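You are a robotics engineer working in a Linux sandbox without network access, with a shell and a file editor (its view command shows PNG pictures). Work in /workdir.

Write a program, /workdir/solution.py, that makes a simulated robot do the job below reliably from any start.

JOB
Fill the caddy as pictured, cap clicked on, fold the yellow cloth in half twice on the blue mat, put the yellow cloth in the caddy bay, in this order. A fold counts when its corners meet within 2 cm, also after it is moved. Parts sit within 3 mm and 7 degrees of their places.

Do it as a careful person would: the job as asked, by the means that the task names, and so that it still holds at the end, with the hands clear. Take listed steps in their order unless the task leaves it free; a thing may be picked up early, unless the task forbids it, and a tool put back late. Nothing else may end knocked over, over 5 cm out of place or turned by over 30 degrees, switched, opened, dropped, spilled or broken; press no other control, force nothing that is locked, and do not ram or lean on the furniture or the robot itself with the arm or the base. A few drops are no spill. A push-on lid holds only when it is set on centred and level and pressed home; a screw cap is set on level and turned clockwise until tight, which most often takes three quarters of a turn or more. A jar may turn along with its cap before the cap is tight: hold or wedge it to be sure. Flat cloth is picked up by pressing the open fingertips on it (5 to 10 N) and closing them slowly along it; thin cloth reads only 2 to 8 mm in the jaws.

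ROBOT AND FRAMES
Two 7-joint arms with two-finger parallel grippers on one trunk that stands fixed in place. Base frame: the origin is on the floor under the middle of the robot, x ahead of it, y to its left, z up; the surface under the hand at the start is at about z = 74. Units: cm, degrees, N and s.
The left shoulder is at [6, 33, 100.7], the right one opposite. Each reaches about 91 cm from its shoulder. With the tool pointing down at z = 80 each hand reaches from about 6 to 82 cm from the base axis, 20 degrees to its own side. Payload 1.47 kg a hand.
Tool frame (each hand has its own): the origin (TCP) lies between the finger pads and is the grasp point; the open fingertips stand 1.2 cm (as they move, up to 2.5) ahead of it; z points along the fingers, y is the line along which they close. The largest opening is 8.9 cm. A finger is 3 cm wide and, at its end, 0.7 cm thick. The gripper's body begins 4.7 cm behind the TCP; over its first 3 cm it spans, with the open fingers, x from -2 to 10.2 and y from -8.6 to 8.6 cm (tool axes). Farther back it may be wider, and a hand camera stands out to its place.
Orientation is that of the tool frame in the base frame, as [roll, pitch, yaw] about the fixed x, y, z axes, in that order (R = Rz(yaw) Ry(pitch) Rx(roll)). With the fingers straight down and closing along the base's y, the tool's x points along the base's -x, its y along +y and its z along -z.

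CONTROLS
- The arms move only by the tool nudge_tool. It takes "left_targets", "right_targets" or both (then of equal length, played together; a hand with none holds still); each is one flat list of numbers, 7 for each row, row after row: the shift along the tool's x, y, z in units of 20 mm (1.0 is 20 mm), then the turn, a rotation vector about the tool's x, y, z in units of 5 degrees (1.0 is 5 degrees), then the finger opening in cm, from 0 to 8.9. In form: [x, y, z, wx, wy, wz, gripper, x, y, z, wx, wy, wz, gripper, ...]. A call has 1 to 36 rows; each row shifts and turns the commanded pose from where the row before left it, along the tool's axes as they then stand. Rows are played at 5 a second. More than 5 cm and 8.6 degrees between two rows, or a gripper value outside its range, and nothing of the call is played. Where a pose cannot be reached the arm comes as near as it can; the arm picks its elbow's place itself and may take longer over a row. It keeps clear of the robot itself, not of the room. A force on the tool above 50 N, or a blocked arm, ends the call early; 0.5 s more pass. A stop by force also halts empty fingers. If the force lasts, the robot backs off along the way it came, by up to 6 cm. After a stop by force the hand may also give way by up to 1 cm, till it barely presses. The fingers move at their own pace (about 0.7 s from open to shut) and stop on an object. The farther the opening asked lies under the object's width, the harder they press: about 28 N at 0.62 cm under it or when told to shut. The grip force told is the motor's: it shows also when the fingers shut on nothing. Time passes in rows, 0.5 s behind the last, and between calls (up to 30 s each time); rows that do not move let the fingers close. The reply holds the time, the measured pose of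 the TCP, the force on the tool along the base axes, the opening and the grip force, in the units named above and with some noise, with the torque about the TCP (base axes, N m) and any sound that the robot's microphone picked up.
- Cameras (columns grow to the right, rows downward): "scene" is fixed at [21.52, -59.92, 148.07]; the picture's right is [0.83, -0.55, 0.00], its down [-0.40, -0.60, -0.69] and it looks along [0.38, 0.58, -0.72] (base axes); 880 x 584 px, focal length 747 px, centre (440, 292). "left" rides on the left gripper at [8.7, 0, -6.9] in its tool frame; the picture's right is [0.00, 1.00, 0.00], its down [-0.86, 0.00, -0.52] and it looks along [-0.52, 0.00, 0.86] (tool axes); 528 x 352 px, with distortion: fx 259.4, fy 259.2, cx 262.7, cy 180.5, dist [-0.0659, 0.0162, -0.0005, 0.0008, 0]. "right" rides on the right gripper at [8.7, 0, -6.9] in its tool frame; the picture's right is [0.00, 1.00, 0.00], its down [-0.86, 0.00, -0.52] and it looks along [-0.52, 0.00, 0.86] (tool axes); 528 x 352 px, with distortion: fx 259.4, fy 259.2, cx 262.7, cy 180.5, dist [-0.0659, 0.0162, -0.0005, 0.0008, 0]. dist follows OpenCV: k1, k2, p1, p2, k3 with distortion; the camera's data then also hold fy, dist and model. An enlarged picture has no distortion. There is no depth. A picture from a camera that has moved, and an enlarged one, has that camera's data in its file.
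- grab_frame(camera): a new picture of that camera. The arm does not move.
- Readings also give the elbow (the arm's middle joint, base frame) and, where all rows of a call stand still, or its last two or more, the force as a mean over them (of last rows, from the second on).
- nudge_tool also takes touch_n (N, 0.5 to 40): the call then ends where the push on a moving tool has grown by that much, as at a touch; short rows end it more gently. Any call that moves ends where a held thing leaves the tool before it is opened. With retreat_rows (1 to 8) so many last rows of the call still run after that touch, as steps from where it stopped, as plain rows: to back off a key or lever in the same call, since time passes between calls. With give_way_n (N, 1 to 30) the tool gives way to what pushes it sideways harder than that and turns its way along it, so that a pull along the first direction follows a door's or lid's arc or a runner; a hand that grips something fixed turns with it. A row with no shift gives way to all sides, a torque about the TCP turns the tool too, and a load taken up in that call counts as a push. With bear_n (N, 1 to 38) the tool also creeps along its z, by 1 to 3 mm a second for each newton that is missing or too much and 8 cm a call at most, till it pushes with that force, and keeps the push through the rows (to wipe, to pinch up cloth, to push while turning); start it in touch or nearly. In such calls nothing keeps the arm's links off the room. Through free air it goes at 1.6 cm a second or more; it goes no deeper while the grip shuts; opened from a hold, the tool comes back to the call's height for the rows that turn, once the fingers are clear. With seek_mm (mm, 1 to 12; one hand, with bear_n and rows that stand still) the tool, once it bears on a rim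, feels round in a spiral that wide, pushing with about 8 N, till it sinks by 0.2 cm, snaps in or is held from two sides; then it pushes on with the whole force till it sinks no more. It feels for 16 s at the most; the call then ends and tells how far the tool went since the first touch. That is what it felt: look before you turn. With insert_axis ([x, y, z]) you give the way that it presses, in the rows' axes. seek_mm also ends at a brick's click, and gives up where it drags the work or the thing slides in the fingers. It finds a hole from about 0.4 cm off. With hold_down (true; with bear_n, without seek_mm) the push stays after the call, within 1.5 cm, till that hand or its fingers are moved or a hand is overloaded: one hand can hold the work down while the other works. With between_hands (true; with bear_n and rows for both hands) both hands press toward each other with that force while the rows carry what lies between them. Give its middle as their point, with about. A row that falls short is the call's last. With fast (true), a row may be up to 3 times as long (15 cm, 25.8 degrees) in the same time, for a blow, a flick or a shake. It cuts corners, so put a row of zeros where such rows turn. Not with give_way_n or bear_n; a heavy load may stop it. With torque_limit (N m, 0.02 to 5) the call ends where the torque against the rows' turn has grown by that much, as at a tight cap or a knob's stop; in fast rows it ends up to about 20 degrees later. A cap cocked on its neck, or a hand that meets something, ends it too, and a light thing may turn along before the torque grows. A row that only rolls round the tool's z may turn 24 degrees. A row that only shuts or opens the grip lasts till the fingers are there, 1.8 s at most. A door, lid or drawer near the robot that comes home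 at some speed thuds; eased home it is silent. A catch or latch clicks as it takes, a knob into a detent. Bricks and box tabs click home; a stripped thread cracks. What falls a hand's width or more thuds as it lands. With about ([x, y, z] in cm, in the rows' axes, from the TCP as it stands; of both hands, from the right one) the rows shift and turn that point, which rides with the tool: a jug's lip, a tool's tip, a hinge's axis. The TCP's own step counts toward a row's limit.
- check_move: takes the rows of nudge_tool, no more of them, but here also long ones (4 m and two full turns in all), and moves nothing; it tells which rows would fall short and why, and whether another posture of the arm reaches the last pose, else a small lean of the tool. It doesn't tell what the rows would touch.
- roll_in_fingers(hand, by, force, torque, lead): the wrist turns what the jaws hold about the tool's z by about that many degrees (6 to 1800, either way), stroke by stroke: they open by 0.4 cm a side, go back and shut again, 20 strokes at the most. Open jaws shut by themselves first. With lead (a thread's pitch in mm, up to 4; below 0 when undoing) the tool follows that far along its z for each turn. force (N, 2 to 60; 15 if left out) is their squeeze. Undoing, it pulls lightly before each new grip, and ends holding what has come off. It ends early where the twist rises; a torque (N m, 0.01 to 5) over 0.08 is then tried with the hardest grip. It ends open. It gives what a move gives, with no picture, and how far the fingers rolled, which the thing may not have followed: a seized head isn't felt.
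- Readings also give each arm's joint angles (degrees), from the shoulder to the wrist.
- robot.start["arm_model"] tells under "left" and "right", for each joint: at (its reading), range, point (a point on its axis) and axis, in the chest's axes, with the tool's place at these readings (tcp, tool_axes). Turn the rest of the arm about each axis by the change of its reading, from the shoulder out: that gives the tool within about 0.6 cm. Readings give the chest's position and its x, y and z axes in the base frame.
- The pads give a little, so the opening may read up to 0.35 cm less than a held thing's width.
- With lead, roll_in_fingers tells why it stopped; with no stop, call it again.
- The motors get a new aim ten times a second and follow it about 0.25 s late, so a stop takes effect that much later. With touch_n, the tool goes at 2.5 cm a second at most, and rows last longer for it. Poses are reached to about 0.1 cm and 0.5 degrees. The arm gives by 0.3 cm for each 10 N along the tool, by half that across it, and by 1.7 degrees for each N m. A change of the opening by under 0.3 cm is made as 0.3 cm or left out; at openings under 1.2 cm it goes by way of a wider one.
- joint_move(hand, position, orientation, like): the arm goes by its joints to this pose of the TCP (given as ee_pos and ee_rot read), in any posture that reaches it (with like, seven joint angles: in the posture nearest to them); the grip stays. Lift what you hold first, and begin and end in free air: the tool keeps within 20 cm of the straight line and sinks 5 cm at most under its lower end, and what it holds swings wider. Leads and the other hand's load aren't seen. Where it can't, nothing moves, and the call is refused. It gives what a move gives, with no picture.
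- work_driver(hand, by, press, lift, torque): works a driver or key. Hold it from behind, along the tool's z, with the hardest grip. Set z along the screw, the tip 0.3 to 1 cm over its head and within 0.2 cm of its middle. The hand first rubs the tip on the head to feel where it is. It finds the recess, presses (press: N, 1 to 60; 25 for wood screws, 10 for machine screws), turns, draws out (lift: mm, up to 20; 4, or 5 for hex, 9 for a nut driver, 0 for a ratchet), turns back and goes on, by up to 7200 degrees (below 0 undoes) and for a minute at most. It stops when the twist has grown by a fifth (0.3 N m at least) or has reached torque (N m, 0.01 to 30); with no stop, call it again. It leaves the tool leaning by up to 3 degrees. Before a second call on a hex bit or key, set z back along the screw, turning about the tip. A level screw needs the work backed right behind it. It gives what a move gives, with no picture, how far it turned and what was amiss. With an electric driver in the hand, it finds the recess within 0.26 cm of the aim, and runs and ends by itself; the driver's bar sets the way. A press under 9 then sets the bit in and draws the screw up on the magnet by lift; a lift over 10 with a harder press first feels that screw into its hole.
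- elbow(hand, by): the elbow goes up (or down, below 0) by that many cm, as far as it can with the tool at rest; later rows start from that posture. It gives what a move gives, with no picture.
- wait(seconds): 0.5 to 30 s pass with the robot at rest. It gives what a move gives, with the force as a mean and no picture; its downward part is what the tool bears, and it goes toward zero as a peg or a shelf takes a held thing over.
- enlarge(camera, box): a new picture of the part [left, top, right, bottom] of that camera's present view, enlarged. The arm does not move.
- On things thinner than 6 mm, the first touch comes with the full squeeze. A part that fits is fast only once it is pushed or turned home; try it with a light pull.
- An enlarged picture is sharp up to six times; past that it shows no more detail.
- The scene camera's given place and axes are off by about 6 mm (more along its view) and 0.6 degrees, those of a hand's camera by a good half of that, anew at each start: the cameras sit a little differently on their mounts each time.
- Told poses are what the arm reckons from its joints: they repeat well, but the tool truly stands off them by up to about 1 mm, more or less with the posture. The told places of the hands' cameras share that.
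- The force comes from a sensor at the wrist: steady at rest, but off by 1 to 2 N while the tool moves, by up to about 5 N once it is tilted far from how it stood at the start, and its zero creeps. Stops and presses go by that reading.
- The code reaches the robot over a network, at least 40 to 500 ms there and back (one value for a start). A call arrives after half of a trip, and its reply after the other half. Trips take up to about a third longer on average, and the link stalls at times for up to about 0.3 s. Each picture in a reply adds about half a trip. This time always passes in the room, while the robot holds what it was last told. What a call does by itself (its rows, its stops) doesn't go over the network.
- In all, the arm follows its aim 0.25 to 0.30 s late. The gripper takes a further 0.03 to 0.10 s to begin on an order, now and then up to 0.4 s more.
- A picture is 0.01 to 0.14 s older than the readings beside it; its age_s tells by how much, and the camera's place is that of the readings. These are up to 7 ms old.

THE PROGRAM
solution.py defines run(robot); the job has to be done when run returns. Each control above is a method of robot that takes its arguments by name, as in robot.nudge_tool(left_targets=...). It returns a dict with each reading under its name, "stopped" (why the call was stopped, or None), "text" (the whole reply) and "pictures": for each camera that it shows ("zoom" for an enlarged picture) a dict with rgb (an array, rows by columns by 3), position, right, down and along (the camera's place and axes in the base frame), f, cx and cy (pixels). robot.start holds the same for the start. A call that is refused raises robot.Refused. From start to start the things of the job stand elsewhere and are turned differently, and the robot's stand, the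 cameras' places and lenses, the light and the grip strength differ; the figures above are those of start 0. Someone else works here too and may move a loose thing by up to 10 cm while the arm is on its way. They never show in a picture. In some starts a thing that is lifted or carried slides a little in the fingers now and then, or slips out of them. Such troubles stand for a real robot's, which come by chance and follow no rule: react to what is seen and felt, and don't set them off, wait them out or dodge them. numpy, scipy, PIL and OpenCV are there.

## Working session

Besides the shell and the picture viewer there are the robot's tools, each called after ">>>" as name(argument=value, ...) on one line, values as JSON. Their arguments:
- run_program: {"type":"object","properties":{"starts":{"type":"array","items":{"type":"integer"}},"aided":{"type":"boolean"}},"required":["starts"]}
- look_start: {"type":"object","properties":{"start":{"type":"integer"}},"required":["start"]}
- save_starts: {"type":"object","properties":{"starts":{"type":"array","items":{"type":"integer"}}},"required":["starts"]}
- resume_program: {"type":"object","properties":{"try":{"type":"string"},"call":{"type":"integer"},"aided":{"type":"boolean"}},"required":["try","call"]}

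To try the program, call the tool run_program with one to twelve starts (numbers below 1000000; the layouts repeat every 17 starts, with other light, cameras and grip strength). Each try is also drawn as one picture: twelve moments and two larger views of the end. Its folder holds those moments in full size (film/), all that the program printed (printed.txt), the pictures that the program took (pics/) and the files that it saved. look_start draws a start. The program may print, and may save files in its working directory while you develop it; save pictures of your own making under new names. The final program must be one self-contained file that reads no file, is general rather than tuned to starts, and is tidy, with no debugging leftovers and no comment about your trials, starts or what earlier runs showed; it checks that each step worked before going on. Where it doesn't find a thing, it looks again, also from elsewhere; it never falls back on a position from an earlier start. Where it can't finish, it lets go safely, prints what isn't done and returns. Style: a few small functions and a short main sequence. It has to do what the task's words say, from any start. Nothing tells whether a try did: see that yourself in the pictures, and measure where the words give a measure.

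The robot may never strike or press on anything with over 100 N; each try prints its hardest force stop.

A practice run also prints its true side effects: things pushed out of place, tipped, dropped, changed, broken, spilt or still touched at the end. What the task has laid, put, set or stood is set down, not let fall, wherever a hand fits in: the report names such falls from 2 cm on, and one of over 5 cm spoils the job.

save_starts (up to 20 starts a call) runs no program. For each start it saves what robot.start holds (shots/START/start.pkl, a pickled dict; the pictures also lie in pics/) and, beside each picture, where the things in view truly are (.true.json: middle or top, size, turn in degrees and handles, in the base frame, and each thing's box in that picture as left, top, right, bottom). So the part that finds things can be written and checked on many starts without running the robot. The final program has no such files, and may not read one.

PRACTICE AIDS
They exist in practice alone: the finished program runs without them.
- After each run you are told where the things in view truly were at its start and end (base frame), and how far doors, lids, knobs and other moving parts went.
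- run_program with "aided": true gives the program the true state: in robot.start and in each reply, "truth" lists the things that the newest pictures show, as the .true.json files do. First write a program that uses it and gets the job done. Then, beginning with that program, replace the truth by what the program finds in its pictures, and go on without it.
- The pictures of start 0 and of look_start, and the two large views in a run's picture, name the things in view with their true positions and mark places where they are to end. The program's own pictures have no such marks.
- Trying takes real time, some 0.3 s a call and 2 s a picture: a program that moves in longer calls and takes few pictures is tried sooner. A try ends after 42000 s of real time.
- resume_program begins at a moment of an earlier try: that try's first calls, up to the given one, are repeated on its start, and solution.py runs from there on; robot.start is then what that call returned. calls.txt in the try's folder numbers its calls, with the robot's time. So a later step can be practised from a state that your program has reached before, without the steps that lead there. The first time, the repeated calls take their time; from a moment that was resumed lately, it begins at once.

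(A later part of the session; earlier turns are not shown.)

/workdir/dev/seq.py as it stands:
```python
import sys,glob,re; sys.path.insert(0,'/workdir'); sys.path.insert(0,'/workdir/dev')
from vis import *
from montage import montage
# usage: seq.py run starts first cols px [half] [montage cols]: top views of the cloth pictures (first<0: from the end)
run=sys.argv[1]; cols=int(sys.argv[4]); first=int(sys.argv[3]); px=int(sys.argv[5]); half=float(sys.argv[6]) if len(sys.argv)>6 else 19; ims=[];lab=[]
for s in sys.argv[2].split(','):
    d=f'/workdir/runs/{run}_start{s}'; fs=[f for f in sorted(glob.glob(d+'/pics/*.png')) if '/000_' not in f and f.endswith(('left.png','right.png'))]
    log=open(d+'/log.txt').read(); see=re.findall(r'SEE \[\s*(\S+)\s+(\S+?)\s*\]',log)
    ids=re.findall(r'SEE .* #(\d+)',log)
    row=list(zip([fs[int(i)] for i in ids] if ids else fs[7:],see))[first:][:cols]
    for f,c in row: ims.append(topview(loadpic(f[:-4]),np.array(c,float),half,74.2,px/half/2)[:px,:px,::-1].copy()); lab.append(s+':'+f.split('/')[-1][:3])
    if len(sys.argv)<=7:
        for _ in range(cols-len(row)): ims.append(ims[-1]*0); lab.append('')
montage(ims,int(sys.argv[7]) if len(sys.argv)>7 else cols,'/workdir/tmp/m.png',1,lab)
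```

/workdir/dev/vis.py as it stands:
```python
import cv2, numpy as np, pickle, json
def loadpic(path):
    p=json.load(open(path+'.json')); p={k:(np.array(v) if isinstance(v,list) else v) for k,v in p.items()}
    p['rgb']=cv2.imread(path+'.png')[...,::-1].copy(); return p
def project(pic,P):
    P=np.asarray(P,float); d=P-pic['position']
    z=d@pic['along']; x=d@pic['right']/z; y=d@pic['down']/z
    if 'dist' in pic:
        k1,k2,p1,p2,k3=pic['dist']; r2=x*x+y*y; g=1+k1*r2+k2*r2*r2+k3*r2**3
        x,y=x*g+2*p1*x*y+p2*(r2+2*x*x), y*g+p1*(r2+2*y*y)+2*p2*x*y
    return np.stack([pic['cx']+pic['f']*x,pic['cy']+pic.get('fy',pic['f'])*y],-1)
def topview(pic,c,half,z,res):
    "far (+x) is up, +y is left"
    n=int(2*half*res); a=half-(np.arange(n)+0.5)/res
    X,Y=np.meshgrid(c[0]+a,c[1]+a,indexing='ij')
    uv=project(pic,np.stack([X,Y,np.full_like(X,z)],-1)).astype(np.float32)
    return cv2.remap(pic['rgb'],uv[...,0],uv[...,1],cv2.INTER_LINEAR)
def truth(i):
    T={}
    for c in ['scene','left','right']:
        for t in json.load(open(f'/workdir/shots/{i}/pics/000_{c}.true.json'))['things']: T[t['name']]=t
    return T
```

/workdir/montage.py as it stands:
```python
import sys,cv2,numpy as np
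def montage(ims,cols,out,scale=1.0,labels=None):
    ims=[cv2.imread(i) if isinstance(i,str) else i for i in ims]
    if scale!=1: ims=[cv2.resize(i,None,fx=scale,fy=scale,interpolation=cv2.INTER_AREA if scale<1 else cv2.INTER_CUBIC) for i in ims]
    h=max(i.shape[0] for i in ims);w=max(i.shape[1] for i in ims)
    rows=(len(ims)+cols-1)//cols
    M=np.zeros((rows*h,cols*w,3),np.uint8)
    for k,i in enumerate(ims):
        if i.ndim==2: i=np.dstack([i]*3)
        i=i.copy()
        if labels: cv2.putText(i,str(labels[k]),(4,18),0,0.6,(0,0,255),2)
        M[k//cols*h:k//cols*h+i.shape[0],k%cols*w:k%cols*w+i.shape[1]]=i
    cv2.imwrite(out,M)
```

>>> run_program(starts=[0,1,2,3,4,5,7,8,9,11,14,16], aided=true)

```text
start 0: the program ran to its end; ended at 309 s after 132 calls; force stops 0; side effects: none; picture: runs/045_start0/film.png
truly, at the start (base frame, cm): white caddy middle [55.7, -9.9, 75.4], turned 7.0 degrees; screen spray middle [49.9, -32.0, 79.3], turned -61.0 degrees; dust brush middle [41.4, -20.9, 78.4], turned -99.0 degrees; swab tube middle [66.6, -30.2, 78.0], turned 61.0 degrees; cleaning putty pot middle [38.6, -13.2, 76.1], turned -60.0 degrees; spray cap middle [43.7, -30.2, 75.4], turned -171.0 degrees; yellow cloth middle [59.8, 38.2, 75.8], its own corners [[63.3, 43.2, 74.1], [55.2, 40.1, 74.1], [53.0, 28.9, 74.2], [70.9, 39.2, 74.1]], 27% lying open; blue mat top [55.2, 13.5, 74.1], turned -90.0 degrees; caddy bay top [56.1, -13.3, 74.5], turned 7.0 degrees; white charging lead middle [47.6, -41.5, 74.2]; wide white plug middle [59.0, -38.8, 74.4], turned -90.0 degrees
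truly, at the end (base frame, cm): white caddy middle [55.7, -9.9, 75.4], turned 7.0 degrees; screen spray middle [49.9, -32.0, 79.3], turned -61.0 degrees; dust brush middle [41.4, -20.9, 78.4], turned -99.0 degrees; swab tube middle [66.6, -30.2, 78.0], turned 61.0 degrees; cleaning putty pot middle [38.6, -13.2, 76.1], turned -60.0 degrees; spray cap middle [43.7, -30.2, 75.4], turned -171.0 degrees; yellow cloth middle [54.8, -14.7, 75.3], its own corners [[46.2, -9.0, 74.6], [46.3, -10.7, 74.6], [48.1, -8.9, 75.1], [46.7, -10.6, 75.1]], 26% lying open; blue mat top [55.2, 13.5, 74.1], turned -90.0 degrees; caddy bay top [56.1, -13.3, 74.5], turned 7.0 degrees; marker pen middle [19.0, 63.6, 86.9], turned 5.0 degrees; wide white plug middle [59.0, -38.8, 74.4], turned -90.0 degrees; white charging lead middle [47.6, -41.5, 74.2]; blue cased phone middle [73.2, -40.1, 78.9], turned -90.0 degrees; caddy leaflet middle [85.3, 2.3, 87.3], turned -90.0 degrees; slim white plug middle [59.0, -44.2, 74.4], turned -90.0 degrees; desk fan middle [17.1, 84.1, 105.9], turned -10.0 degrees

start 1: the program ran to its end; ended at 288 s after 135 calls; force stops 0; side effects: none; picture: runs/045_start1/film.png
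truly, at the start (base frame, cm): white caddy middle [51.6, -12.5, 75.4], turned 175.0 degrees; screen spray middle [48.1, -31.0, 79.3], turned -137.0 degrees; dust brush middle [34.2, -30.2, 78.4], turned -90.0 degrees; swab tube middle [36.2, -22.2, 78.0], turned -93.0 degrees; cleaning putty pot middle [36.6, -15.0, 76.1], turned -91.0 degrees; spray cap middle [58.1, -30.9, 75.4], turned 18.0 degrees; yellow cloth middle [50.4, 28.5, 75.8], its own corners [[53.9, 35.2, 74.5], [46.8, 30.5, 74.1], [43.9, 16.6, 74.2], [61.3, 29.4, 74.2]], 27% lying open; blue mat top [50.2, 8.5, 74.1], turned -90.0 degrees; caddy bay top [51.8, -9.0, 74.6], turned 175.0 degrees; wide white plug middle [54.0, -43.8, 74.4], turned -90.0 degrees; white charging lead middle [42.6, -46.5, 74.2]; caddy leaflet middle [79.6, 6.6, 87.3], turned -88.0 degrees; blue cased phone middle [68.2, -45.1, 78.9], turned -90.0 degrees; slim white plug middle [54.0, -49.2, 74.4], turned -90.0 degrees
truly, at the end (base frame, cm): white caddy middle [51.6, -12.5, 75.4], turned 175.0 degrees; screen spray middle [48.1, -31.0, 79.3], turned -137.0 degrees; dust brush middle [34.2, -30.2, 78.4], turned -90.0 degrees; swab tube middle [36.2, -22.2, 78.0], turned -93.0 degrees; cleaning putty pot middle [36.6, -15.0, 76.1], turned -91.0 degrees; spray cap middle [58.1, -30.9, 75.4], turned 18.0 degrees; yellow cloth middle [52.5, -8.9, 74.9], its own corners [[44.4, -14.7, 74.8], [44.8, -15.1, 75.1], [45.0, -14.3, 75.2], [44.7, -14.5, 74.6]], 27% lying open; blue mat top [50.2, 8.5, 74.1], turned -90.0 degrees; caddy bay top [51.8, -9.0, 74.6], turned 175.0 degrees; caddy leaflet middle [79.6, 6.6, 87.3], turned -88.0 degrees; desk fan middle [12.1, 79.1, 105.9], turned -10.0 degrees; wide white plug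 middle [54.0, -43.8, 74.4], turned -90.0 degrees

start 2: the program ran to its end; ended at 325 s after 135 calls; force stops 0; side effects: none; picture: runs/045_start2/film.png
truly, at the start (base frame, cm): white caddy middle [71.5, -26.7, 75.3], turned 90.0 degrees; screen spray middle [50.6, -35.0, 79.3], turned 127.0 degrees; dust brush middle [51.7, -14.4, 78.4], turned -119.0 degrees; swab tube middle [51.9, -19.1, 78.0], turned 110.0 degrees; cleaning putty pot middle [46.2, -15.1, 76.1], turned -90.0 degrees; spray cap middle [52.1, -25.4, 75.4], turned -150.0 degrees; yellow cloth middle [62.4, 31.7, 75.7], its own corners [[65.4, 38.8, 74.5], [58.8, 32.9, 74.1], [58.2, 20.0, 74.2], [72.8, 32.6, 74.1]], 25% lying open; blue mat top [60.2, 8.5, 74.1], turned -90.0 degrees; caddy bay top [75.0, -26.7, 74.4], turned 90.0 degrees; wide white plug middle [64.0, -43.8, 74.4], turned -90.0 degrees; white charging lead middle [52.6, -46.5, 74.2]; slim white plug middle [64.0, -49.2, 74.4], turned -90.0 degrees; blue cased phone middle [78.2, -45.1, 78.9], turned -90.0 degrees; wide black plug middle [64.0, -54.8, 74.4], turned -90.0 degrees; black charging lead middle [52.6, -57.5, 74.2]; red cased phone middle [78.2, -55.5, 78.9], turned -90.0 degrees
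truly, at the end (base frame, cm): white caddy middle [71.5, -26.7, 75.3], turned 90.0 degrees; screen spray middle [50.6, -35.0, 79.3], turned 127.0 degrees; dust brush middle [51.7, -14.4, 78.4], turned -119.0 degrees; swab tube middle [51.9, -19.1, 78.0], turned 110.0 degrees; cleaning putty pot middle [46.2, -15.1, 76.1], turned -90.0 degrees; spray cap middle [52.1, -25.4, 75.4], turned -150.0 degrees; yellow cloth middle [73.4, -26.7, 76.2], its own corners [[69.1, -33.6, 74.8], [70.2, -34.2, 74.5], [69.7, -32.9, 75.6], [69.6, -33.6, 74.9]], 15% lying open; blue mat top [60.2, 8.5, 74.1], turned -90.0 degrees; caddy bay top [75.0, -26.7, 74.4], turned 90.0 degrees; marker pen middle [24.0, 58.6, 86.9], turned 5.0 degrees; blue cased phone middle [78.2, -45.1, 78.9], turned -90.0 degrees; wide white plug middle [64.0, -43.8, 74.4], turned -90.0 degrees; desk fan speed dial middle [20.8, 72.2, 90.7], turned to 0.0 degrees (shut 0.0, open 120.0); desk fan vanes middle [21.3, 75.0, 112.5], turned to 0.0 degrees (shut 0.0, open 180.0); slim white plug middle [64.0, -49.2, 74.4], turned -90.0 degrees; red cased phone middle [78.2, -55.5, 78.9], turned -90.0 degrees
truly, parts that move: desk fan speed dial turns from 0 (shut) to 120 (open) degrees: 0 at the start, 0 to 0 on the way, 0 at the end; desk fan vanes turns from 0 (shut) to 180 (open) degrees: 0 at the start, 0 to 0 on the way, 0 at the end

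start 3: the program ran to its end; ended at 309 s after 138 calls; force stops 0; side effects: none; picture: runs/045_start3/film.png
truly, at the start (base frame, cm): white caddy middle [47.9, -19.4, 75.3], turned -88.0 degrees; screen spray middle [35.5, -35.0, 79.3], turned -30.0 degrees; dust brush middle [31.2, -22.0, 78.4], turned -90.0 degrees; swab tube middle [29.4, -14.8, 78.0], turned -55.0 degrees; cleaning putty pot middle [28.9, -27.8, 76.1], turned -117.0 degrees; spray cap middle [43.3, -35.9, 75.4], turned 68.0 degrees; yellow cloth middle [48.3, 37.9, 75.4], its own corners [[53.7, 42.8, 74.1], [44.8, 40.5, 74.1], [37.4, 30.2, 74.2], [58.9, 34.9, 74.1]], 29% lying open; blue mat top [45.2, 13.5, 74.1], turned -90.0 degrees; caddy bay top [44.4, -19.5, 74.4], turned -88.0 degrees; wide white plug middle [49.0, -38.8, 74.4], turned -90.0 degrees; white charging lead middle [37.6, -41.5, 74.2]; blue cased phone middle [63.2, -40.1, 78.9], turned -90.0 degrees; slim white plug middle [49.0, -44.2, 74.4], turned -90.0 degrees; caddy leaflet middle [74.9, 12.5, 87.3], turned -91.0 degrees; wide black plug middle [49.0, -49.8, 74.4], turned -90.0 degrees; black charging lead middle [37.6, -52.5, 74.2]
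truly, at the end (base frame, cm): white caddy middle [47.9, -19.4, 75.3], turned -88.0 degrees; screen spray middle [35.5, -35.0, 79.3], turned -30.0 degrees; dust brush middle [26.1, -23.3, 74.9], turned -75.0 degrees; swab tube middle [29.4, -14.8, 78.0], turned -55.0 degrees; cleaning putty pot middle [28.9, -27.8, 76.1], turned -117.0 degrees; spray cap middle [43.3, -35.9, 75.4], turned 68.0 degrees; yellow cloth middle [44.7, -19.4, 74.8], its own corners [[37.4, -26.5, 74.8], [38.0, -26.4, 74.9], [37.9, -25.8, 75.2], [37.5, -26.3, 74.5]], 25% lying open; blue mat top [45.2, 13.5, 74.1], turned -90.0 degrees; caddy bay top [44.4, -19.5, 74.4], turned -88.0 degrees; wide white plug middle [49.0, -38.8, 74.4], turned -90.0 degrees; white charging lead middle [37.6, -41.5, 74.2]; slim white plug middle [49.0, -44.2, 74.4], turned -90.0 degrees; blue cased phone middle [63.2, -40.1, 78.9], turned -90.0 degrees; wide black plug middle [49.0, -49.8, 74.4], turned -90.0 degrees; black charging lead middle [37.6, -52.5, 74.2]; red cased phone middle [63.2, -50.5, 78.9], turned -90.0 degrees

start 4: the program ran to its end; ended at 333 s after 137 calls; force stops 0; side effects: none; picture: runs/045_start4/film.png
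truly, at the start (base frame, cm): white caddy middle [64.4, -28.7, 75.3], turned 97.0 degrees; screen spray middle [45.0, -40.2, 79.3], turned -88.0 degrees; dust brush middle [42.9, -20.1, 78.4], turned -89.0 degrees; swab tube middle [44.6, -28.2, 78.0], turned 89.0 degrees; cleaning putty pot middle [62.3, -13.5, 76.2], turned 93.0 degrees; spray cap middle [45.1, -33.6, 75.4], turned -102.0 degrees; yellow cloth middle [60.0, 38.2, 75.6], its own corners [[63.1, 44.7, 74.1], [56.6, 39.7, 74.1], [56.0, 26.6, 74.2], [71.2, 41.2, 74.1]], 27% lying open; blue mat top [60.2, 8.5, 74.1], turned -90.0 degrees; caddy bay top [67.9, -28.3, 74.4], turned 97.0 degrees; white charging lead middle [52.6, -46.5, 74.2]
truly, at the end (base frame, cm): white caddy middle [64.4, -28.7, 75.3], turned 97.0 degrees; screen spray middle [45.0, -40.2, 79.3], turned -88.0 degrees; dust brush middle [42.9, -20.1, 78.4], turned -89.0 degrees; swab tube middle [44.6, -28.2, 78.0], turned 89.0 degrees; cleaning putty pot middle [62.3, -13.5, 76.2], turned 93.0 degrees; spray cap middle [45.1, -33.6, 75.4], turned -102.0 degrees; yellow cloth middle [68.1, -28.7, 74.7], its own corners [[60.8, -21.9, 74.7], [60.6, -22.5, 75.0], [61.3, -22.4, 75.3], [61.0, -21.7, 74.5]], 26% lying open; blue mat top [60.2, 8.5, 74.1], turned -90.0 degrees; caddy bay top [67.9, -28.3, 74.4], turned 97.0 degrees; marker pen middle [24.0, 58.6, 86.9], turned 5.0 degrees; wide white plug middle [64.0, -43.8, 74.4], turned -90.0 degrees; blue cased phone middle [78.2, -45.1, 78.9], turned -90.0 degrees; slim white plug middle [64.0, -49.2, 74.4], turned -90.0 degrees; desk fan speed dial middle [20.8, 72.2, 90.7], turned to 0.0 degrees (shut 0.0, open 120.0); white charging lead middle [52.6, -46.5, 74.2]; desk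 fan vanes middle [21.3, 75.0, 112.5], turned to 0.0 degrees (shut 0.0, open 180.0)
truly, parts that move: desk fan speed dial turns from 0 (shut) to 120 (open) degrees: 0 at the start, 0 to 0 on the way, 0 at the end; desk fan vanes turns from 0 (shut) to 180 (open) degrees: 0 at the start, 0 to 0 on the way, 0 at the end

start 5: the program ran to its end; ended at 293 s after 136 calls; force stops 0; side effects: none; picture: runs/045_start5/film.png
truly, at the start (base frame, cm): white caddy middle [64.8, -13.2, 75.3], turned -93.0 degrees; screen spray middle [43.5, -29.3, 79.3], turned 145.0 degrees; dust brush middle [46.2, -22.3, 78.4], turned -58.0 degrees; swab tube middle [50.5, -27.7, 78.0], turned -115.0 degrees; cleaning putty pot middle [44.9, -10.1, 76.1], turned -86.0 degrees; spray cap middle [44.2, -16.3, 75.4], turned 38.0 degrees; yellow cloth middle [63.6, 51.4, 75.7], its own corners [[68.3, 56.6, 74.4], [60.3, 53.8, 74.1], [55.4, 42.1, 74.6], [74.6, 50.2, 74.1]], 27% lying open; blue mat top [60.2, 18.5, 74.1], turned -90.0 degrees; caddy bay top [61.3, -13.0, 74.4], turned -93.0 degrees; white charging lead middle [52.6, -36.5, 74.2]
truly, at the end (base frame, cm): white caddy middle [64.8, -13.2, 75.3], turned -93.0 degrees; screen spray middle [43.5, -29.3, 79.3], turned 145.0 degrees; dust brush middle [46.2, -22.3, 78.4], turned -58.0 degrees; swab tube middle [50.5, -27.7, 78.0], turned -115.0 degrees; cleaning putty pot middle [44.9, -10.1, 76.1], turned -86.0 degrees; spray cap middle [44.2, -16.3, 75.4], turned 38.0 degrees; yellow cloth middle [61.6, -12.8, 74.8], its own corners [[53.7, -19.0, 74.7], [54.2, -18.8, 75.0], [54.1, -18.1, 75.3], [53.7, -19.0, 74.5]], 26% lying open; blue mat top [60.2, 18.5, 74.1], turned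 -90.0 degrees; caddy bay top [61.3, -13.0, 74.4], turned -93.0 degrees; marker pen middle [24.0, 68.6, 86.9], turned 5.0 degrees; wide white plug middle [64.0, -33.8, 74.4], turned -90.0 degrees; white charging lead middle [52.6, -36.5, 74.2]; blue cased phone middle [78.2, -35.1, 78.9], turned -90.0 degrees; slim white plug middle [64.0, -39.2, 74.4], turned -90.0 degrees; wide black plug middle [64.0, -44.8, 74.4], turned -90.0 degrees; black charging lead middle [52.6, -47.5, 74.2]

start 7: the program ran to its end; ended at 337 s after 149 calls; force stops 0; side effects: none; picture: runs/045_start7/film.png
truly, at the start (base frame, cm): white caddy middle [57.5, -23.6, 75.3], turned 90.0 degrees; screen spray middle [67.4, -9.0, 79.3], turned 37.0 degrees; dust brush middle [39.4, -22.4, 78.4], turned -72.0 degrees; swab tube middle [38.8, -27.5, 78.0], turned -95.0 degrees; cleaning putty pot middle [38.6, -12.6, 76.1], turned -159.0 degrees; spray cap middle [40.1, -34.3, 75.4], turned -26.0 degrees; yellow cloth middle [59.1, 39.0, 75.7], its own corners [[60.0, 46.1, 74.2], [54.9, 39.1, 74.1], [58.1, 26.1, 74.2], [68.3, 43.5, 74.1]], 26% lying open; blue mat top [55.2, 13.5, 74.1], turned -90.0 degrees; caddy bay top [61.0, -23.6, 74.4], turned 90.0 degrees; white charging lead middle [47.6, -41.5, 74.2]; wide white plug middle [59.0, -38.8, 74.4], turned -90.0 degrees; slim white plug middle [59.0, -44.2, 74.4], turned -90.0 degrees
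truly, at the end (base frame, cm): white caddy middle [57.5, -23.6, 75.3], turned 90.0 degrees; screen spray middle [67.4, -9.0, 79.3], turned 37.0 degrees; dust brush middle [39.4, -22.4, 78.4], turned -72.0 degrees; swab tube middle [38.8, -27.5, 78.0], turned -95.0 degrees; cleaning putty pot middle [38.6, -12.6, 76.1], turned -159.0 degrees; spray cap middle [40.1, -34.3, 75.4], turned -26.0 degrees; yellow cloth middle [61.9, -23.9, 75.2], its own corners [[54.8, -29.1, 75.0], [55.1, -30.6, 74.5], [54.1, -30.5, 74.6], [54.9, -29.6, 74.9]], 27% lying open; blue mat top [55.2, 13.5, 74.1], turned -90.0 degrees; caddy bay top [61.0, -23.6, 74.4], turned 90.0 degrees; wide white plug middle [59.0, -38.8, 74.4], turned -90.0 degrees; blue cased phone middle [73.2, -40.1, 78.9], turned -90.0 degrees; white charging lead middle [47.6, -41.5, 74.2]; slim white plug middle [59.0, -44.2, 74.4], turned -90.0 degrees; wide black plug middle [59.0, -49.8, 74.4], turned -90.0 degrees; red cased phone middle [73.2, -50.5, 78.9], turned -90.0 degrees; black charging lead middle [47.6, -52.5, 74.2]

start 8: the program ran to its end; ended at 390 s after 165 calls; force stops 0; side effects: none; picture: runs/045_start8/film.png
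truly, at the start (base frame, cm): white caddy middle [74.5, -17.4, 75.4], turned -172.0 degrees; screen spray middle [60.0, -42.5, 79.3], turned 134.0 degrees; dust brush middle [56.6, -29.3, 78.4], turned -128.0 degrees; swab tube middle [53.4, -40.6, 78.0], turned -23.0 degrees; cleaning putty pot middle [58.9, -19.3, 76.1], turned -179.0 degrees; spray cap middle [83.0, -37.7, 75.4], turned 76.0 degrees; yellow cloth middle [74.4, 23.8, 75.7], its own corners [[79.6, 29.6, 74.7], [70.9, 26.5, 74.1], [64.3, 13.8, 74.2], [85.1, 21.1, 74.2]], 29% lying open; blue mat top [70.2, 3.5, 74.1], turned -90.0 degrees; caddy bay top [74.0, -13.9, 74.6], turned -172.0 degrees; white charging lead middle [62.6, -51.5, 74.2]; wide white plug middle [74.0, -48.8, 74.4], turned -90.0 degrees
truly, at the end (base frame, cm): white caddy middle [74.5, -17.4, 75.4], turned -172.0 degrees; screen spray middle [60.0, -42.5, 79.3], turned 134.0 degrees; dust brush middle [56.6, -29.3, 78.4], turned -128.0 degrees; swab tube middle [53.4, -40.6, 78.0], turned -23.0 degrees; cleaning putty pot middle [58.9, -19.3, 76.1], turned -179.0 degrees; spray cap middle [83.0, -37.7, 75.4], turned 76.0 degrees; yellow cloth middle [74.7, -13.5, 75.2], its own corners [[67.2, -20.9, 74.8], [67.1, -20.3, 74.7], [69.8, -21.4, 74.6], [70.5, -16.6, 76.0]], 27% lying open; blue mat top [70.2, 3.5, 74.1], turned -90.0 degrees; caddy bay top [74.0, -13.9, 74.6], turned -172.0 degrees; caddy leaflet middle [99.9, 1.4, 87.3], turned -90.0 degrees; wide white plug middle [74.0, -48.8, 74.4], turned -90.0 degrees

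start 9: the program ran to its end; ended at 364 s after 167 calls; force stops 0; side effects: none; picture: runs/045_start9/film.png
truly, at the start (base frame, cm): white caddy middle [53.7, -9.4, 75.4], turned 176.0 degrees; screen spray middle [39.8, -29.0, 79.3], turned 63.0 degrees; dust brush middle [37.0, -15.8, 78.4], turned -107.0 degrees; swab tube middle [35.9, -22.1, 78.0], turned -57.0 degrees; cleaning putty pot middle [35.2, -10.5, 76.1], turned -87.0 degrees; spray cap middle [55.8, -30.6, 75.4], turned 45.0 degrees; yellow cloth middle [47.3, 41.6, 75.9], its own corners [[52.0, 47.0, 74.1], [44.3, 44.3, 74.1], [40.1, 30.7, 75.1], [58.0, 41.9, 74.1]], 25% lying open; blue mat top [50.2, 13.5, 74.1], turned -90.0 degrees; caddy bay top [53.9, -5.9, 74.6], turned 176.0 degrees; wide white plug middle [54.0, -38.8, 74.4], turned -90.0 degrees; white charging lead middle [42.6, -41.5, 74.2]; caddy leaflet middle [78.8, 11.8, 87.3], turned -90.0 degrees; blue cased phone middle [68.2, -40.1, 78.9], turned -90.0 degrees; slim white plug middle [54.0, -44.2, 74.4], turned -90.0 degrees
truly, at the end (base frame, cm): white caddy middle [53.7, -9.4, 75.4], turned 176.0 degrees; screen spray middle [39.8, -29.0, 79.3], turned 63.0 degrees; dust brush middle [37.0, -15.8, 78.4], turned -107.0 degrees; swab tube middle [35.9, -22.1, 78.0], turned -57.0 degrees; cleaning putty pot middle [35.2, -10.5, 76.1], turned -87.0 degrees; spray cap middle [55.8, -30.6, 75.4], turned 45.0 degrees; yellow cloth middle [54.2, -6.8, 75.4], its own corners [[46.3, -11.9, 74.9], [46.8, -11.0, 75.6], [45.8, -11.0, 74.6], [45.9, -10.9, 74.8]], 23% lying open; blue mat top [50.2, 13.5, 74.1], turned -90.0 degrees; caddy bay top [53.9, -5.9, 74.6], turned 176.0 degrees;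 marker pen middle [14.0, 63.6, 86.9], turned 5.0 degrees; caddy leaflet middle [78.8, 11.8, 87.3], turned -90.0 degrees; wide white plug middle [54.0, -38.8, 74.4], turned -90.0 degrees; desk fan vanes middle [11.4, 80.0, 112.5], turned to 0.0 degrees (shut 0.0, open 180.0); blue cased phone middle [68.2, -40.1, 78.9], turned -90.0 degrees; white charging lead middle [42.6, -41.5, 74.2]; desk fan middle [12.1, 84.1, 105.9], turned -10.0 degrees
truly, parts that move: desk fan speed dial turns from 0 (shut) to 120 (open) degrees: 0 at the start, 0 to 0 on the way, 0 at the end; desk fan vanes turns from 0 (shut) to 180 (open) degrees: 0 at the start, 0 to 0 on the way, 0 at the end

start 11: the program ran to its end; ended at 424 s after 167 calls; force stops 0; side effects: none; picture: runs/045_start11/film.png
truly, at the start (base frame, cm): white caddy middle [74.7, -28.3, 75.3], turned -90.0 degrees; screen spray middle [62.8, -43.4, 79.3], turned -25.0 degrees; dust brush middle [56.2, -32.0, 78.4], turned -90.0 degrees; swab tube middle [53.4, -27.6, 78.0], turned 25.0 degrees; cleaning putty pot middle [55.0, -21.2, 76.1], turned -150.0 degrees; spray cap middle [55.0, -37.2, 75.4], turned -67.0 degrees; yellow cloth middle [73.0, 25.7, 75.7], its own corners [[73.8, 33.2, 74.1], [68.7, 26.3, 74.1], [68.9, 14.8, 74.2], [82.0, 29.2, 74.1]], 26% lying open; blue mat top [70.2, 3.5, 74.1], turned -90.0 degrees; caddy bay top [71.2, -28.3, 74.4], turned -90.0 degrees; white charging lead middle [62.6, -51.5, 74.2]; wide white plug middle [74.0, -48.8, 74.4], turned -90.0 degrees; marker pen middle [34.0, 53.6, 86.9], turned 5.0 degrees; slim white plug middle [74.0, -54.2, 74.4], turned -90.0 degrees
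truly, at the end (base frame, cm): white caddy middle [74.7, -28.3, 75.3], turned -90.0 degrees; screen spray middle [62.8, -43.4, 79.3], turned -25.0 degrees; dust brush middle [56.2, -32.0, 78.4], turned -90.0 degrees; swab tube middle [53.4, -27.6, 78.0], turned 25.0 degrees; cleaning putty pot middle [55.0, -21.2, 76.1], turned -150.0 degrees; spray cap middle [55.0, -37.2, 75.4], turned -67.0 degrees; yellow cloth middle [71.6, -28.5, 74.7], its own corners [[64.3, -34.1, 75.5], [64.4, -34.9, 75.3], [63.8, -34.6, 74.7], [63.5, -34.5, 74.5]], 27% lying open; blue mat top [70.2, 3.5, 74.1], turned -90.0 degrees; caddy bay top [71.2, -28.3, 74.4], turned -90.0 degrees; marker pen middle [34.0, 53.6, 86.9], turned 5.0 degrees; ink pad middle [15.0, 58.6, 86.8], turned 0.0 degrees; desk fan middle [32.1, 74.1, 105.9], turned -10.0 degrees; wide white plug middle [74.0, -48.8, 74.4], turned -90.0 degrees; white charging lead middle [62.6, -51.5, 74.2]; blue cased phone middle [88.2, -50.1, 78.9], turned -90.0 degrees; slim white plug middle [74.0, -54.2, 74.4], turned -90.0 degrees

start 14: the program ran to its end; ended at 481 s after 214 calls; force stops 0; side effects: none; picture: runs/045_start14/film.png
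truly, at the start (base frame, cm): white caddy middle [74.7, -18.3, 75.3], turned -90.0 degrees; screen spray middle [72.1, -32.1, 79.3], turned -104.0 degrees; dust brush middle [54.4, -22.4, 78.4], turned -67.0 degrees; swab tube middle [55.6, -17.7, 78.0], turned -111.0 degrees; cleaning putty pot middle [55.2, -10.3, 76.1], turned -42.0 degrees; spray cap middle [57.3, -30.6, 75.4], turned -116.0 degrees; yellow cloth middle [66.6, 41.5, 75.8], its own corners [[69.8, 47.5, 74.5], [62.2, 43.2, 74.1], [60.1, 30.7, 76.1], [78.1, 41.8, 74.2]], 27% lying open; blue mat top [70.2, 13.5, 74.1], turned -90.0 degrees; caddy bay top [71.2, -18.3, 74.4], turned -90.0 degrees
truly, at the end (base frame, cm): white caddy middle [74.7, -18.3, 75.3], turned -90.0 degrees; screen spray middle [72.1, -32.1, 79.3], turned -104.0 degrees; dust brush middle [54.4, -22.4, 78.4], turned -67.0 degrees; swab tube middle [55.6, -17.7, 78.0], turned -111.0 degrees; cleaning putty pot middle [55.2, -10.3, 76.1], turned -42.0 degrees; spray cap middle [57.3, -30.6, 75.4], turned -116.0 degrees; yellow cloth middle [71.2, -18.7, 75.0], its own corners [[64.4, -24.1, 75.2], [64.3, -24.2, 75.0], [63.2, -24.4, 74.6], [63.1, -24.1, 74.5]], 25% lying open; blue mat top [70.2, 13.5, 74.1], turned -90.0 degrees; caddy bay top [71.2, -18.3, 74.4], turned -90.0 degrees; wide white plug middle [74.0, -38.8, 74.4], turned -90.0 degrees; white charging lead middle [62.6, -41.5, 74.2]; desk fan vanes middle [31.3, 80.0, 112.5], turned to 0.0 degrees (shut 0.0, open 180.0); blue cased phone middle [88.2, -40.1, 78.9], turned -90.0 degrees; slim white plug middle [74.0, -44.2, 74.4], turned -90.0 degrees; desk fan middle [32.1, 84.1, 105.9], turned -10.0 degrees; wide black plug middle [74.0, -49.8, 74.4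], turned -90.0 degrees
truly, parts that move: desk fan vanes turns from 0 (shut) to 180 (open) degrees: 0 at the start, 0 to 0 on the way, 0 at the end

start 16: the program ran to its end; ended at 316 s after 140 calls; force stops 0; side effects: none; picture: runs/045_start16/film.png
truly, at the start (base frame, cm): white caddy middle [67.2, -6.1, 75.4], turned -1.0 degrees; screen spray middle [49.5, -29.3, 79.3], turned -112.0 degrees; dust brush middle [43.5, -14.9, 78.4], turned -113.0 degrees; swab tube middle [49.6, -15.7, 78.0], turned 63.0 degrees; cleaning putty pot middle [47.7, -4.4, 76.1], turned -67.0 degrees; spray cap middle [64.8, -27.1, 75.4], turned 135.0 degrees; yellow cloth middle [61.5, 50.0, 75.7], its own corners [[63.6, 56.7, 74.1], [58.1, 50.5, 74.1], [56.8, 38.8, 74.3], [72.3, 53.2, 74.1]], 26% lying open; blue mat top [60.2, 18.5, 74.1], turned -90.0 degrees; caddy bay top [67.1, -9.6, 74.5], turned -1.0 degrees; white charging lead middle [52.6, -36.5, 74.2]; caddy leaflet middle [89.8, 16.5, 87.3], turned -90.0 degrees; wide white plug middle [64.0, -33.8, 74.4], turned -90.0 degrees; slim white plug middle [64.0, -39.2, 74.4], turned -90.0 degrees; black charging lead middle [52.6, -47.5, 74.2]
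truly, at the end (base frame, cm): white caddy middle [67.2, -6.1, 75.4], turned -1.0 degrees; screen spray middle [49.5, -29.3, 79.3], turned -112.0 degrees; dust brush middle [43.5, -14.9, 78.4], turned -113.0 degrees; swab tube middle [49.6, -15.7, 78.0], turned 63.0 degrees; cleaning putty pot middle [47.7, -4.4, 76.1], turned -67.0 degrees; spray cap middle [64.8, -27.1, 75.4], turned 135.0 degrees; yellow cloth middle [67.3, -9.8, 74.9], its own corners [[60.7, -2.8, 75.0], [60.4, -2.5, 74.7], [60.1, -2.9, 74.6], [61.2, -3.2, 75.3]], 26% lying open; blue mat top [60.2, 18.5, 74.1], turned -90.0 degrees; caddy bay top [67.1, -9.6, 74.5], turned -1.0 degrees; marker pen middle [24.0, 68.6, 86.9], turned 5.0 degrees; wide white plug middle [64.0, -33.8, 74.4], turned -90.0 degrees; blue cased phone middle [78.2, -35.1, 78.9], turned -90.0 degrees; white charging lead middle [52.6, -36.5, 74.2]; slim white plug middle [64.0, -39.2, 74.4], turned -90.0 degrees; caddy leaflet middle [89.8, 16.5, 87.3], turned -90.0 degrees; desk fan speed dial middle [20.9, 82.2, 90.7], turned to 0.0 degrees (shut 0.0, open 120.0)
truly, parts that move: desk fan speed dial turns from 0 (shut) to 120 (open) degrees: 0 at the start, 0 to 0 on the way, 0 at the end
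```

```bash
cd /workdir; for k in 0 1 2 3 4 5 7 8 9 11 14 16; do d=runs/045_start$k; echo "== $k spreads $(grep -c ^SPREAD $d/log.txt) $(grep -E '^LAYOUT' $d/log.txt | grep -o "'short.*")"; grep -E "UPSET|^END|^DRAW|!!" $d/log.txt | cut -c1-150; sed -n '/^FOLD1/,$p' $d/log.txt | grep -E "^PACKET|^EDGE|gripped|^BAY|  laid|  over|placed" | sed -E 's/\|[^|]*\| //' | cut -c1-190; done
```

```text
== 0 spreads 2 'short': 0.9, 'zend': 1.9, 'off': 2} edge 34.72499999999997
EDGE right 15.347700119018555 45 gap 29.9/29.9
  gripped r w0.29 f28 Fz4 gap 29.3/29.4
  placed r w0.29 f28 Fz0 [58.9  15.35 78.26 90.01 14.2  -0.1 ] gap 3.2/4.3
PACKET pose [47.34 17.35  0.  ] strip 30.258937953781718 14.600000000000204 extent [ 0.55 -7.57] [15.38  7.3 ] gap 2.0/2.1
EDGE right 15.496102377963354 45 gap 1.9/2.1
  gripped r w0.45 f28 Fz4 gap 1.9/1.9
  over r w0.45 f28 Fz-0 [ 62.37 -10.19 104.22 -82.6    0.09   0.11] gap 1.7/1.7 [55.72 -9.9   7.53  0.21  0.66]
  laid r w0.45 f28 Fz2 [ 50.84 -11.73  78.26 -82.42  23.88   3.28] gap 1.7/1.8
BAY off [-1.59 -1.37] inward [-1.59 -1.37] gap 2.5/2.6
== 1 spreads 2 'short': 0.9, 'zend': 2.6, 'off': 2} edge 29.724999999999973
   !! None right hand would fall short: row 5 (row 5: the arm would meet the robot's body; short by 1.0 cm and 0.0 degrees; another posture of the arm
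   !! None right hand would fall short: row 5 (row 5: the arm would meet the robot's body; short by 1.0 cm and 0.0 degrees; another posture of the arm
EDGE right 12.190256118774414 40 gap 29.4/29.4
  gripped r w0.23 f28 Fz0 gap 29.3/29.3
  placed r w0.23 f28 Fz0 [55.11 12.1  79.05 89.9  -2.8   0.2 ] gap 4.0/5.3
PACKET pose [42.54 14.19  0.  ] strip 29.979984199685482 14.500000000000206 extent [ 0.78 -7.3 ] [15.58  7.4 ] gap 0.8/0.8
EDGE right 12.754970874680525 40 gap 0.7/1.1
  gripped r w0.43 f28 Fz0 gap 0.7/1.4
  over r w0.43 f28 Fz-0 [ 58.21 -11.8  104.56  85.1    0.19  -0.12] gap 1.2/1.3 [ 51.68 -12.48 175.21  -0.2   -1.2 ]
  laid r w0.43 f28 Fz0 [ 46.67 -10.92  78.34  84.9   23.81  -2.12] gap 1.1/1.6
BAY off [-0.96 -0.29] inward [0.96 0.3 ] gap 0.8/0.8
== 2 spreads 2 'short': 0.9, 'zend': 1.9, 'off': 1} edge 39.574999999999974
EDGE left 8.679280409090651 45 gap 29.8/29.8
  gripped l w0.28 f28 Fz2 gap 29.3/29.4
  placed l w0.28 f28 Fz-1 [65.22  8.99 78.47 91.63 -8.71  0.15] gap 5.6/6.4
PACKET pose [52.39  9.91  0.88] strip 30.159336095874323 14.423166892369654 extent [ 0.37 -7.47] [15.09  7.21] gap 1.5/1.8
EDGE right 7.902663735591961 45 gap 1.6/2.1
  gripped r w0.45 f28 Fz0 gap 1.6/1.8
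  over r w0.45 f28 Fz-1 [ 72.03 -20.42 104.01   0.05  12.6    2.27] gap 1.5/1.6 [ 71.43 -26.77  89.93  -0.25   0.08]
  laid r w0.45 f28 Fz0 [ 72.59 -31.87  78.42   0.06  -0.23  23.9 ] gap 1.5/1.5
BAY off [-0.6   2.07] inward [-0.6   2.07] gap 1.4/1.8
== 3 spreads 2 'short': 0.9, 'zend': 1.9, 'off': 2} edge 24.724999999999973
   !! None right hand would fall short: row 5, 6 (row 5: the arm would meet the robot's body; short by 1.3 cm and 0.0 degrees; another posture of the 
   !! None right hand would fall short: row 5, 6 (row 5: the arm would meet the robot's body; short by 0.6 cm and 0.0 degrees; another posture of the 
   !! None right hand would fall short: row 5, 6 (row 5: the arm would meet the robot's body; short by 1.3 cm and 0.0 degrees; another posture of the 
   !! None right hand would fall short: row 5, 6 (row 5: the arm would meet the robot's body; short by 0.6 cm and 0.0 degrees; another posture of the 
EDGE right 7.78150615193363 35 gap 29.4/29.4
  gripped r w0.29 f28 Fz0 gap 29.2/29.2
  placed r w0.29 f28 Fz0 [ 50.87   7.94  78.2   90.65 -20.     0.08] gap 3.0/4.5
PACKET pose [37.61  9.87  0.33] strip 30.099877493432086 14.600000000000207 extent [ 0.34 -7.42] [15.06  7.34] gap 0.7/0.8
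EDGE right 8.105841820900196 35 gap 0.7/1.2
  gripped r w0.45 f28 Fz2 gap 1.0/1.7
  over r w0.45 f28 Fz1 [ 50.95 -21.5  104.27  91.9    0.2    0.11] gap 1.3/1.4 [ 47.94 -19.34 -87.71  -0.1   -0.14]
  laid r w0.45 f28 Fz2 [ 39.39 -22.12  78.26  92.54  23.66   1.36] gap 1.2/1.3
BAY off [-0.12  0.53] inward [0.53 0.12] gap 0.9/0.9
== 4 spreads 2 'short': 0.9, 'zend': 2.6, 'off': 1} edge 39.674999999999976
   !! None left hand would fall short: row 4 (row 4: the arm would meet the robot's body; short by 1.1 cm and 0.0 degrees; another posture of the arm 
EDGE left 8.798118410850579 40 gap 29.2/29.2
  gripped l w0.29 f28 Fz0 gap 29.4/29.4
  placed l w0.29 f28 Fz0 [65.05  8.83 79.11 90.19 -8.5  -0.23] gap 3.8/5.5
PACKET pose [52.4   9.85  0.19] strip 29.998320441396146 14.511454258666834 extent [ 0.55 -7.38] [15.18  7.37] gap 0.8/1.0
EDGE right 8.00710323664859 45 gap 0.7/1.3
  gripped r w0.43 f28 Fz-0 gap 0.8/1.2
  over r w0.43 f28 Fz0 [ 66.47 -34.95 104.13   7.1   -0.05   0.4 ] gap 1.1/1.1 [ 64.36 -28.75  96.61  -0.33  -0.2 ]
  laid r w0.43 f28 Fz0 [ 64.92 -23.54  78.31   6.52   2.6  -23.66] gap 1.3/1.8
BAY off [-0.79 -0.13] inward [0.79 0.13] gap 0.9/1.1
== 5 spreads 2 'short': 0.9, 'zend': 1.9, 'off': 3} edge 39.67499999999997
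EDGE left 8.11707615292741 45 gap 29.3/29.3
  gripped l w0.28 f28 Fz1 gap 28.8/28.9
  placed l w0.28 f28 Fz0 [65.08  8.08 78.39 89.79 -7.8  -0.17] gap 2.7/4.3
PACKET pose [52.42 11.11 -0.03] strip 30.000474404133534 14.676255445631398 extent [ 0.57 -7.7 ] [15.08  7.27] gap 1.1/1.3
EDGE right 9.3004732131958 45 gap 1.1/1.3
  gripped r w0.45 f28 Fz0 gap 1.0/1.7
  over r w0.45 f28 Fz0 [ 67.28 -15.64 104.17  86.89   5.71  -0.01] gap 1.3/1.6 [ 64.78 -13.15 -92.98  -0.13  -0.2 ]
  laid r w0.45 f28 Fz0 [ 56.06 -14.9   78.24  86.98  23.87  -1.16] gap 1.3/2.0
BAY off [-0.14  0.61] inward [0.61 0.14] gap 1.0/1.3
== 7 spreads 3 'short': 0.9, 'zend': 2.6, 'off': 3} edge 34.92499999999997
EDGE right 6.9276336423512 45 gap 30.0/30.0
  gripped r w0.29 f28 Fz0 gap 29.4/29.5
  placed r w0.29 f28 Fz0 [60.19  6.76 79.08 88.8  -1.1   0.02] gap 2.9/4.9
PACKET pose [47.8   9.74 -0.71] strip 30.207224057139417 14.639825123767178 extent [ 0.85 -7.57] [15.84  7.69] gap 1.0/1.1
EDGE right 8.519429056978915 45 gap 1.2/1.3
  gripped r w0.43 f28 Fz0 gap 1.2/1.4
  over r w0.43 f28 Fz-0 [ 58.91 -17.11 104.35   0.3    0.    -0.2 ] gap 1.1/1.3 [ 57.67 -23.57  90.17  -0.38  -0.45]
  laid r w0.43 f28 Fz2 [ 58.96 -28.58  78.37   0.51   0.3   23.8 ] gap 1.2/1.2
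BAY off [ 0.15 -0.82] inward [ 0.15 -0.82] gap 1.6/1.6
== 8 spreads 3 'short': 0.9, 'zend': 1.9, 'off': 2} edge 49.62499999999997
DRAW left Pinch(spot=array([74.41, 27.22]), yaw=7.6223914916226905, lean=array([0.99, 0.13]))
EDGE left 8.3006508305058 45 gap 30.2/30.2
  gripped l w0.29 f28 Fz0 gap 30.0/30.1
  placed l w0.29 f28 Fz-0 [74.41  8.08 78.24 88.99 14.   -0.15] gap 5.4/5.5
PACKET pose [62.56 10.17 -0.5 ] strip 30.399991077893567 14.600000000000207 extent [ 0.62 -7.35] [15.72  8.06] gap 6.0/6.1
EDGE right 8.64678525692573 45 gap 5.9/6.1
  gripped r w0.40 f28 Fz-0 gap 5.0/5.4
  over r w0.40 f28 Fz-1 [ 79.45 -15.68 104.29  97.82  31.07   4.58] gap 7.9/22.6 [  74.47  -17.61 -172.25   -0.52   -1.64]
  laid r w0.40 f28 Fz0 [ 69.18 -16.89  78.63  97.96  23.64   3.51] gap 5.1/5.5
BAY off [-0.76 -0.44] inward [0.76 0.44] gap 5.4/5.6
== 9 spreads 4 'short': 0.9, 'zend': 1.9, 'off': 1} edge 29.624999999999975
   !! None right hand would fall short: row 3, 4, 5, 6, 7, 8, 9, 10, 11, 12 (row 3: the arm would meet the other arm; short by 2.7 cm and 7.0 degrees;
   !! None right hand would fall short: row 3, 4, 5, 6, 7 (row 3: the arm would meet the other arm; short by 1.5 cm and 3.0 degrees; another posture o
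   !! None right hand would fall short: row 3, 4, 5 (row 3: the arm would meet the other arm; short by 2.4 cm and 6.0 degrees; another posture of the 
   !! None right hand would fall short: row 3, 4 (row 3: the arm would meet the other arm; short by 1.1 cm and 3.0 degrees; another posture of the arm
EDGE right 16.090733050343225 35 gap 29.7/29.7
  gripped r w0.27 f28 Fz1 gap 29.3/29.3
  placed r w0.27 f28 Fz0 [54.36 16.34 78.46 90.8   5.2   0.17] gap 3.4/5.0
PACKET pose [42.3  17.22  0.49] strip 30.171868457511408 14.539580023940012 extent [ 0.63 -7.66] [15.4   7.54] gap 1.2/1.6
EDGE right 15.480141940041717 35 gap 1.2/2.0
  gripped r w0.46 f28 Fz0 gap 1.2/1.4
  over r w0.46 f27 Fz-1 [ 60.13  -8.71 104.44  86.5    0.21   0.09] gap 1.2/1.2 [ 53.68  -9.45 176.41  -0.15  -1.16]
  laid r w0.46 f28 Fz0 [48.71 -8.06 78.41 86.56 23.94 -1.75] gap 1.3/1.6
BAY off [-0.56  1.33] inward [ 0.56 -1.33] gap 1.1/1.4
== 11 spreads 4 'short': 0.9, 'zend': 2.6, 'off': 2} edge 49.67499999999997
EDGE left 7.950155960853814 45 gap 29.3/29.3
  gripped l w0.29 f28 Fz1 gap 29.0/29.0
  placed l w0.29 f28 Fz0 [74.38  8.21 78.95 91.05 13.8  -0.15] gap 5.2/6.2
PACKET pose [62.49 10.07  0.48] strip 30.080601343969914 14.738190392032912 extent [ 0.9  -7.66] [15.95  7.54] gap 0.7/1.2
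EDGE right 8.525667149147655 45 gap 0.7/1.7
  gripped r w0.44 f28 Fz1 gap 0.7/1.6
  over r w0.44 f28 Fz0 [ 77.03 -30.48 104.13  90.16  21.3    0.27] gap 1.0/1.7 [ 74.71 -28.27 -90.03  -0.19   0.  ]
  laid r w0.44 f28 Fz-0 [ 66.13 -30.55  78.28  90.5   23.6    0.21] gap 1.5/2.0
BAY off [0.2  0.79] inward [ 0.79 -0.2 ] gap 1.0/1.3
== 14 spreads 7 'short': 0.9, 'zend': 1.9, 'off': 3} edge 49.67499999999997
EDGE left 6.918384840811523 45 gap 29.5/29.5
  gripped l w0.29 f28 Fz0 gap 28.9/29.0
  placed l w0.23 f28 Fz-0 [74.36  7.12 78.16 90.84 15.1  -0.08] gap 3.3/4.3
PACKET pose [62.52 10.03  0.42] strip 29.83714996834957 14.60800174955821 extent [ 0.37 -7.56] [14.96  7.44] gap 0.9/1.0
EDGE right 8.35996261399735 45 gap 0.9/1.4
  gripped r w0.44 f28 Fz-0 gap 1.5/2.1
  over r w0.44 f28 Fz-0 [ 76.7  -20.5  104.11  89.96  23.5    0.19] gap 1.6/1.7 [ 74.73 -18.26 -89.93   0.29  -0.05]
  laid r w0.44 f28 Fz0 [ 66.11 -20.63  78.18  89.88  24.1    0.05] gap 1.6/1.8
BAY off [0.91 0.07] inward [ 0.07 -0.91] gap 1.3/1.5
== 16 spreads 2 'short': 0.9, 'zend': 1.9, 'off': 2} edge 39.62499999999997
   !! None left hand would fall short: row 3, 4, 5, 6, 7, 8, 9, 10, 11, 12 (row 3: the arm would meet the robot's body; short by 2.3 cm and 6.0 degree
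   !! None left hand would fall short: row 3, 4, 5, 6, 7, 8, 9, 10, 11, 12 (row 3: the arm would meet the robot's body; short by 1.1 cm and 3.0 degree
   !! None left hand would fall short: row 3, 4, 5, 6, 7, 8, 9, 10, 11 (row 3: the arm would meet the robot's body; short by 4.6 cm and 0.0 degrees; a
   !! None left hand would fall short: row 3, 4, 5, 6, 7, 8, 9, 10, 11 (row 3: the arm would meet the robot's body; short by 1.0 cm and 0.0 degrees; a
   !! None right hand would fall short: row 3, 4, 5 (row 3: the arm would meet the other arm; short by 0.4 cm and 1.0 degrees; another posture of the 
EDGE left 19.604103005958788 25 gap 29.4/29.4
  gripped l w0.28 f24 Fz2 gap 29.2/29.3
  placed l w0.28 f24 Fz0 [ 65.59  20.19  78.26  92.15 -14.6   -0.14] gap 2.7/4.1
PACKET pose [52.48 21.85  0.96] strip 29.90117552192222 14.577522595653889 extent [ 0.29 -7.45] [15.22  7.3 ] gap 0.8/1.2
EDGE right 20.105234561181085 40 gap 0.7/1.4
  gripped r w0.44 f24 Fz0 gap 1.2/1.5
  over r w0.44 f24 Fz-0 [ 72.68  -7.38 104.03 -90.92  23.9   -0.28] gap 1.3/1.4 [67.19 -6.11 -1.05 -0.    0.53]
  laid r w0.44 f24 Fz-0 [ 62.09  -7.12  78.32 -91.22  24.    -0.41] gap 2.0/2.0
BAY off [ 0.41 -0.4 ] inward [ 0.41 -0.4 ] gap 1.1/1.3
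```

```bash
cd /workdir; python3 dev/seq.py 045 0,1,2,3,4,5,7,8,9,11,14,16 -1 1 230 13 6; cp tmp/m.png tmp/m1.png
```

```text
(no output)
```

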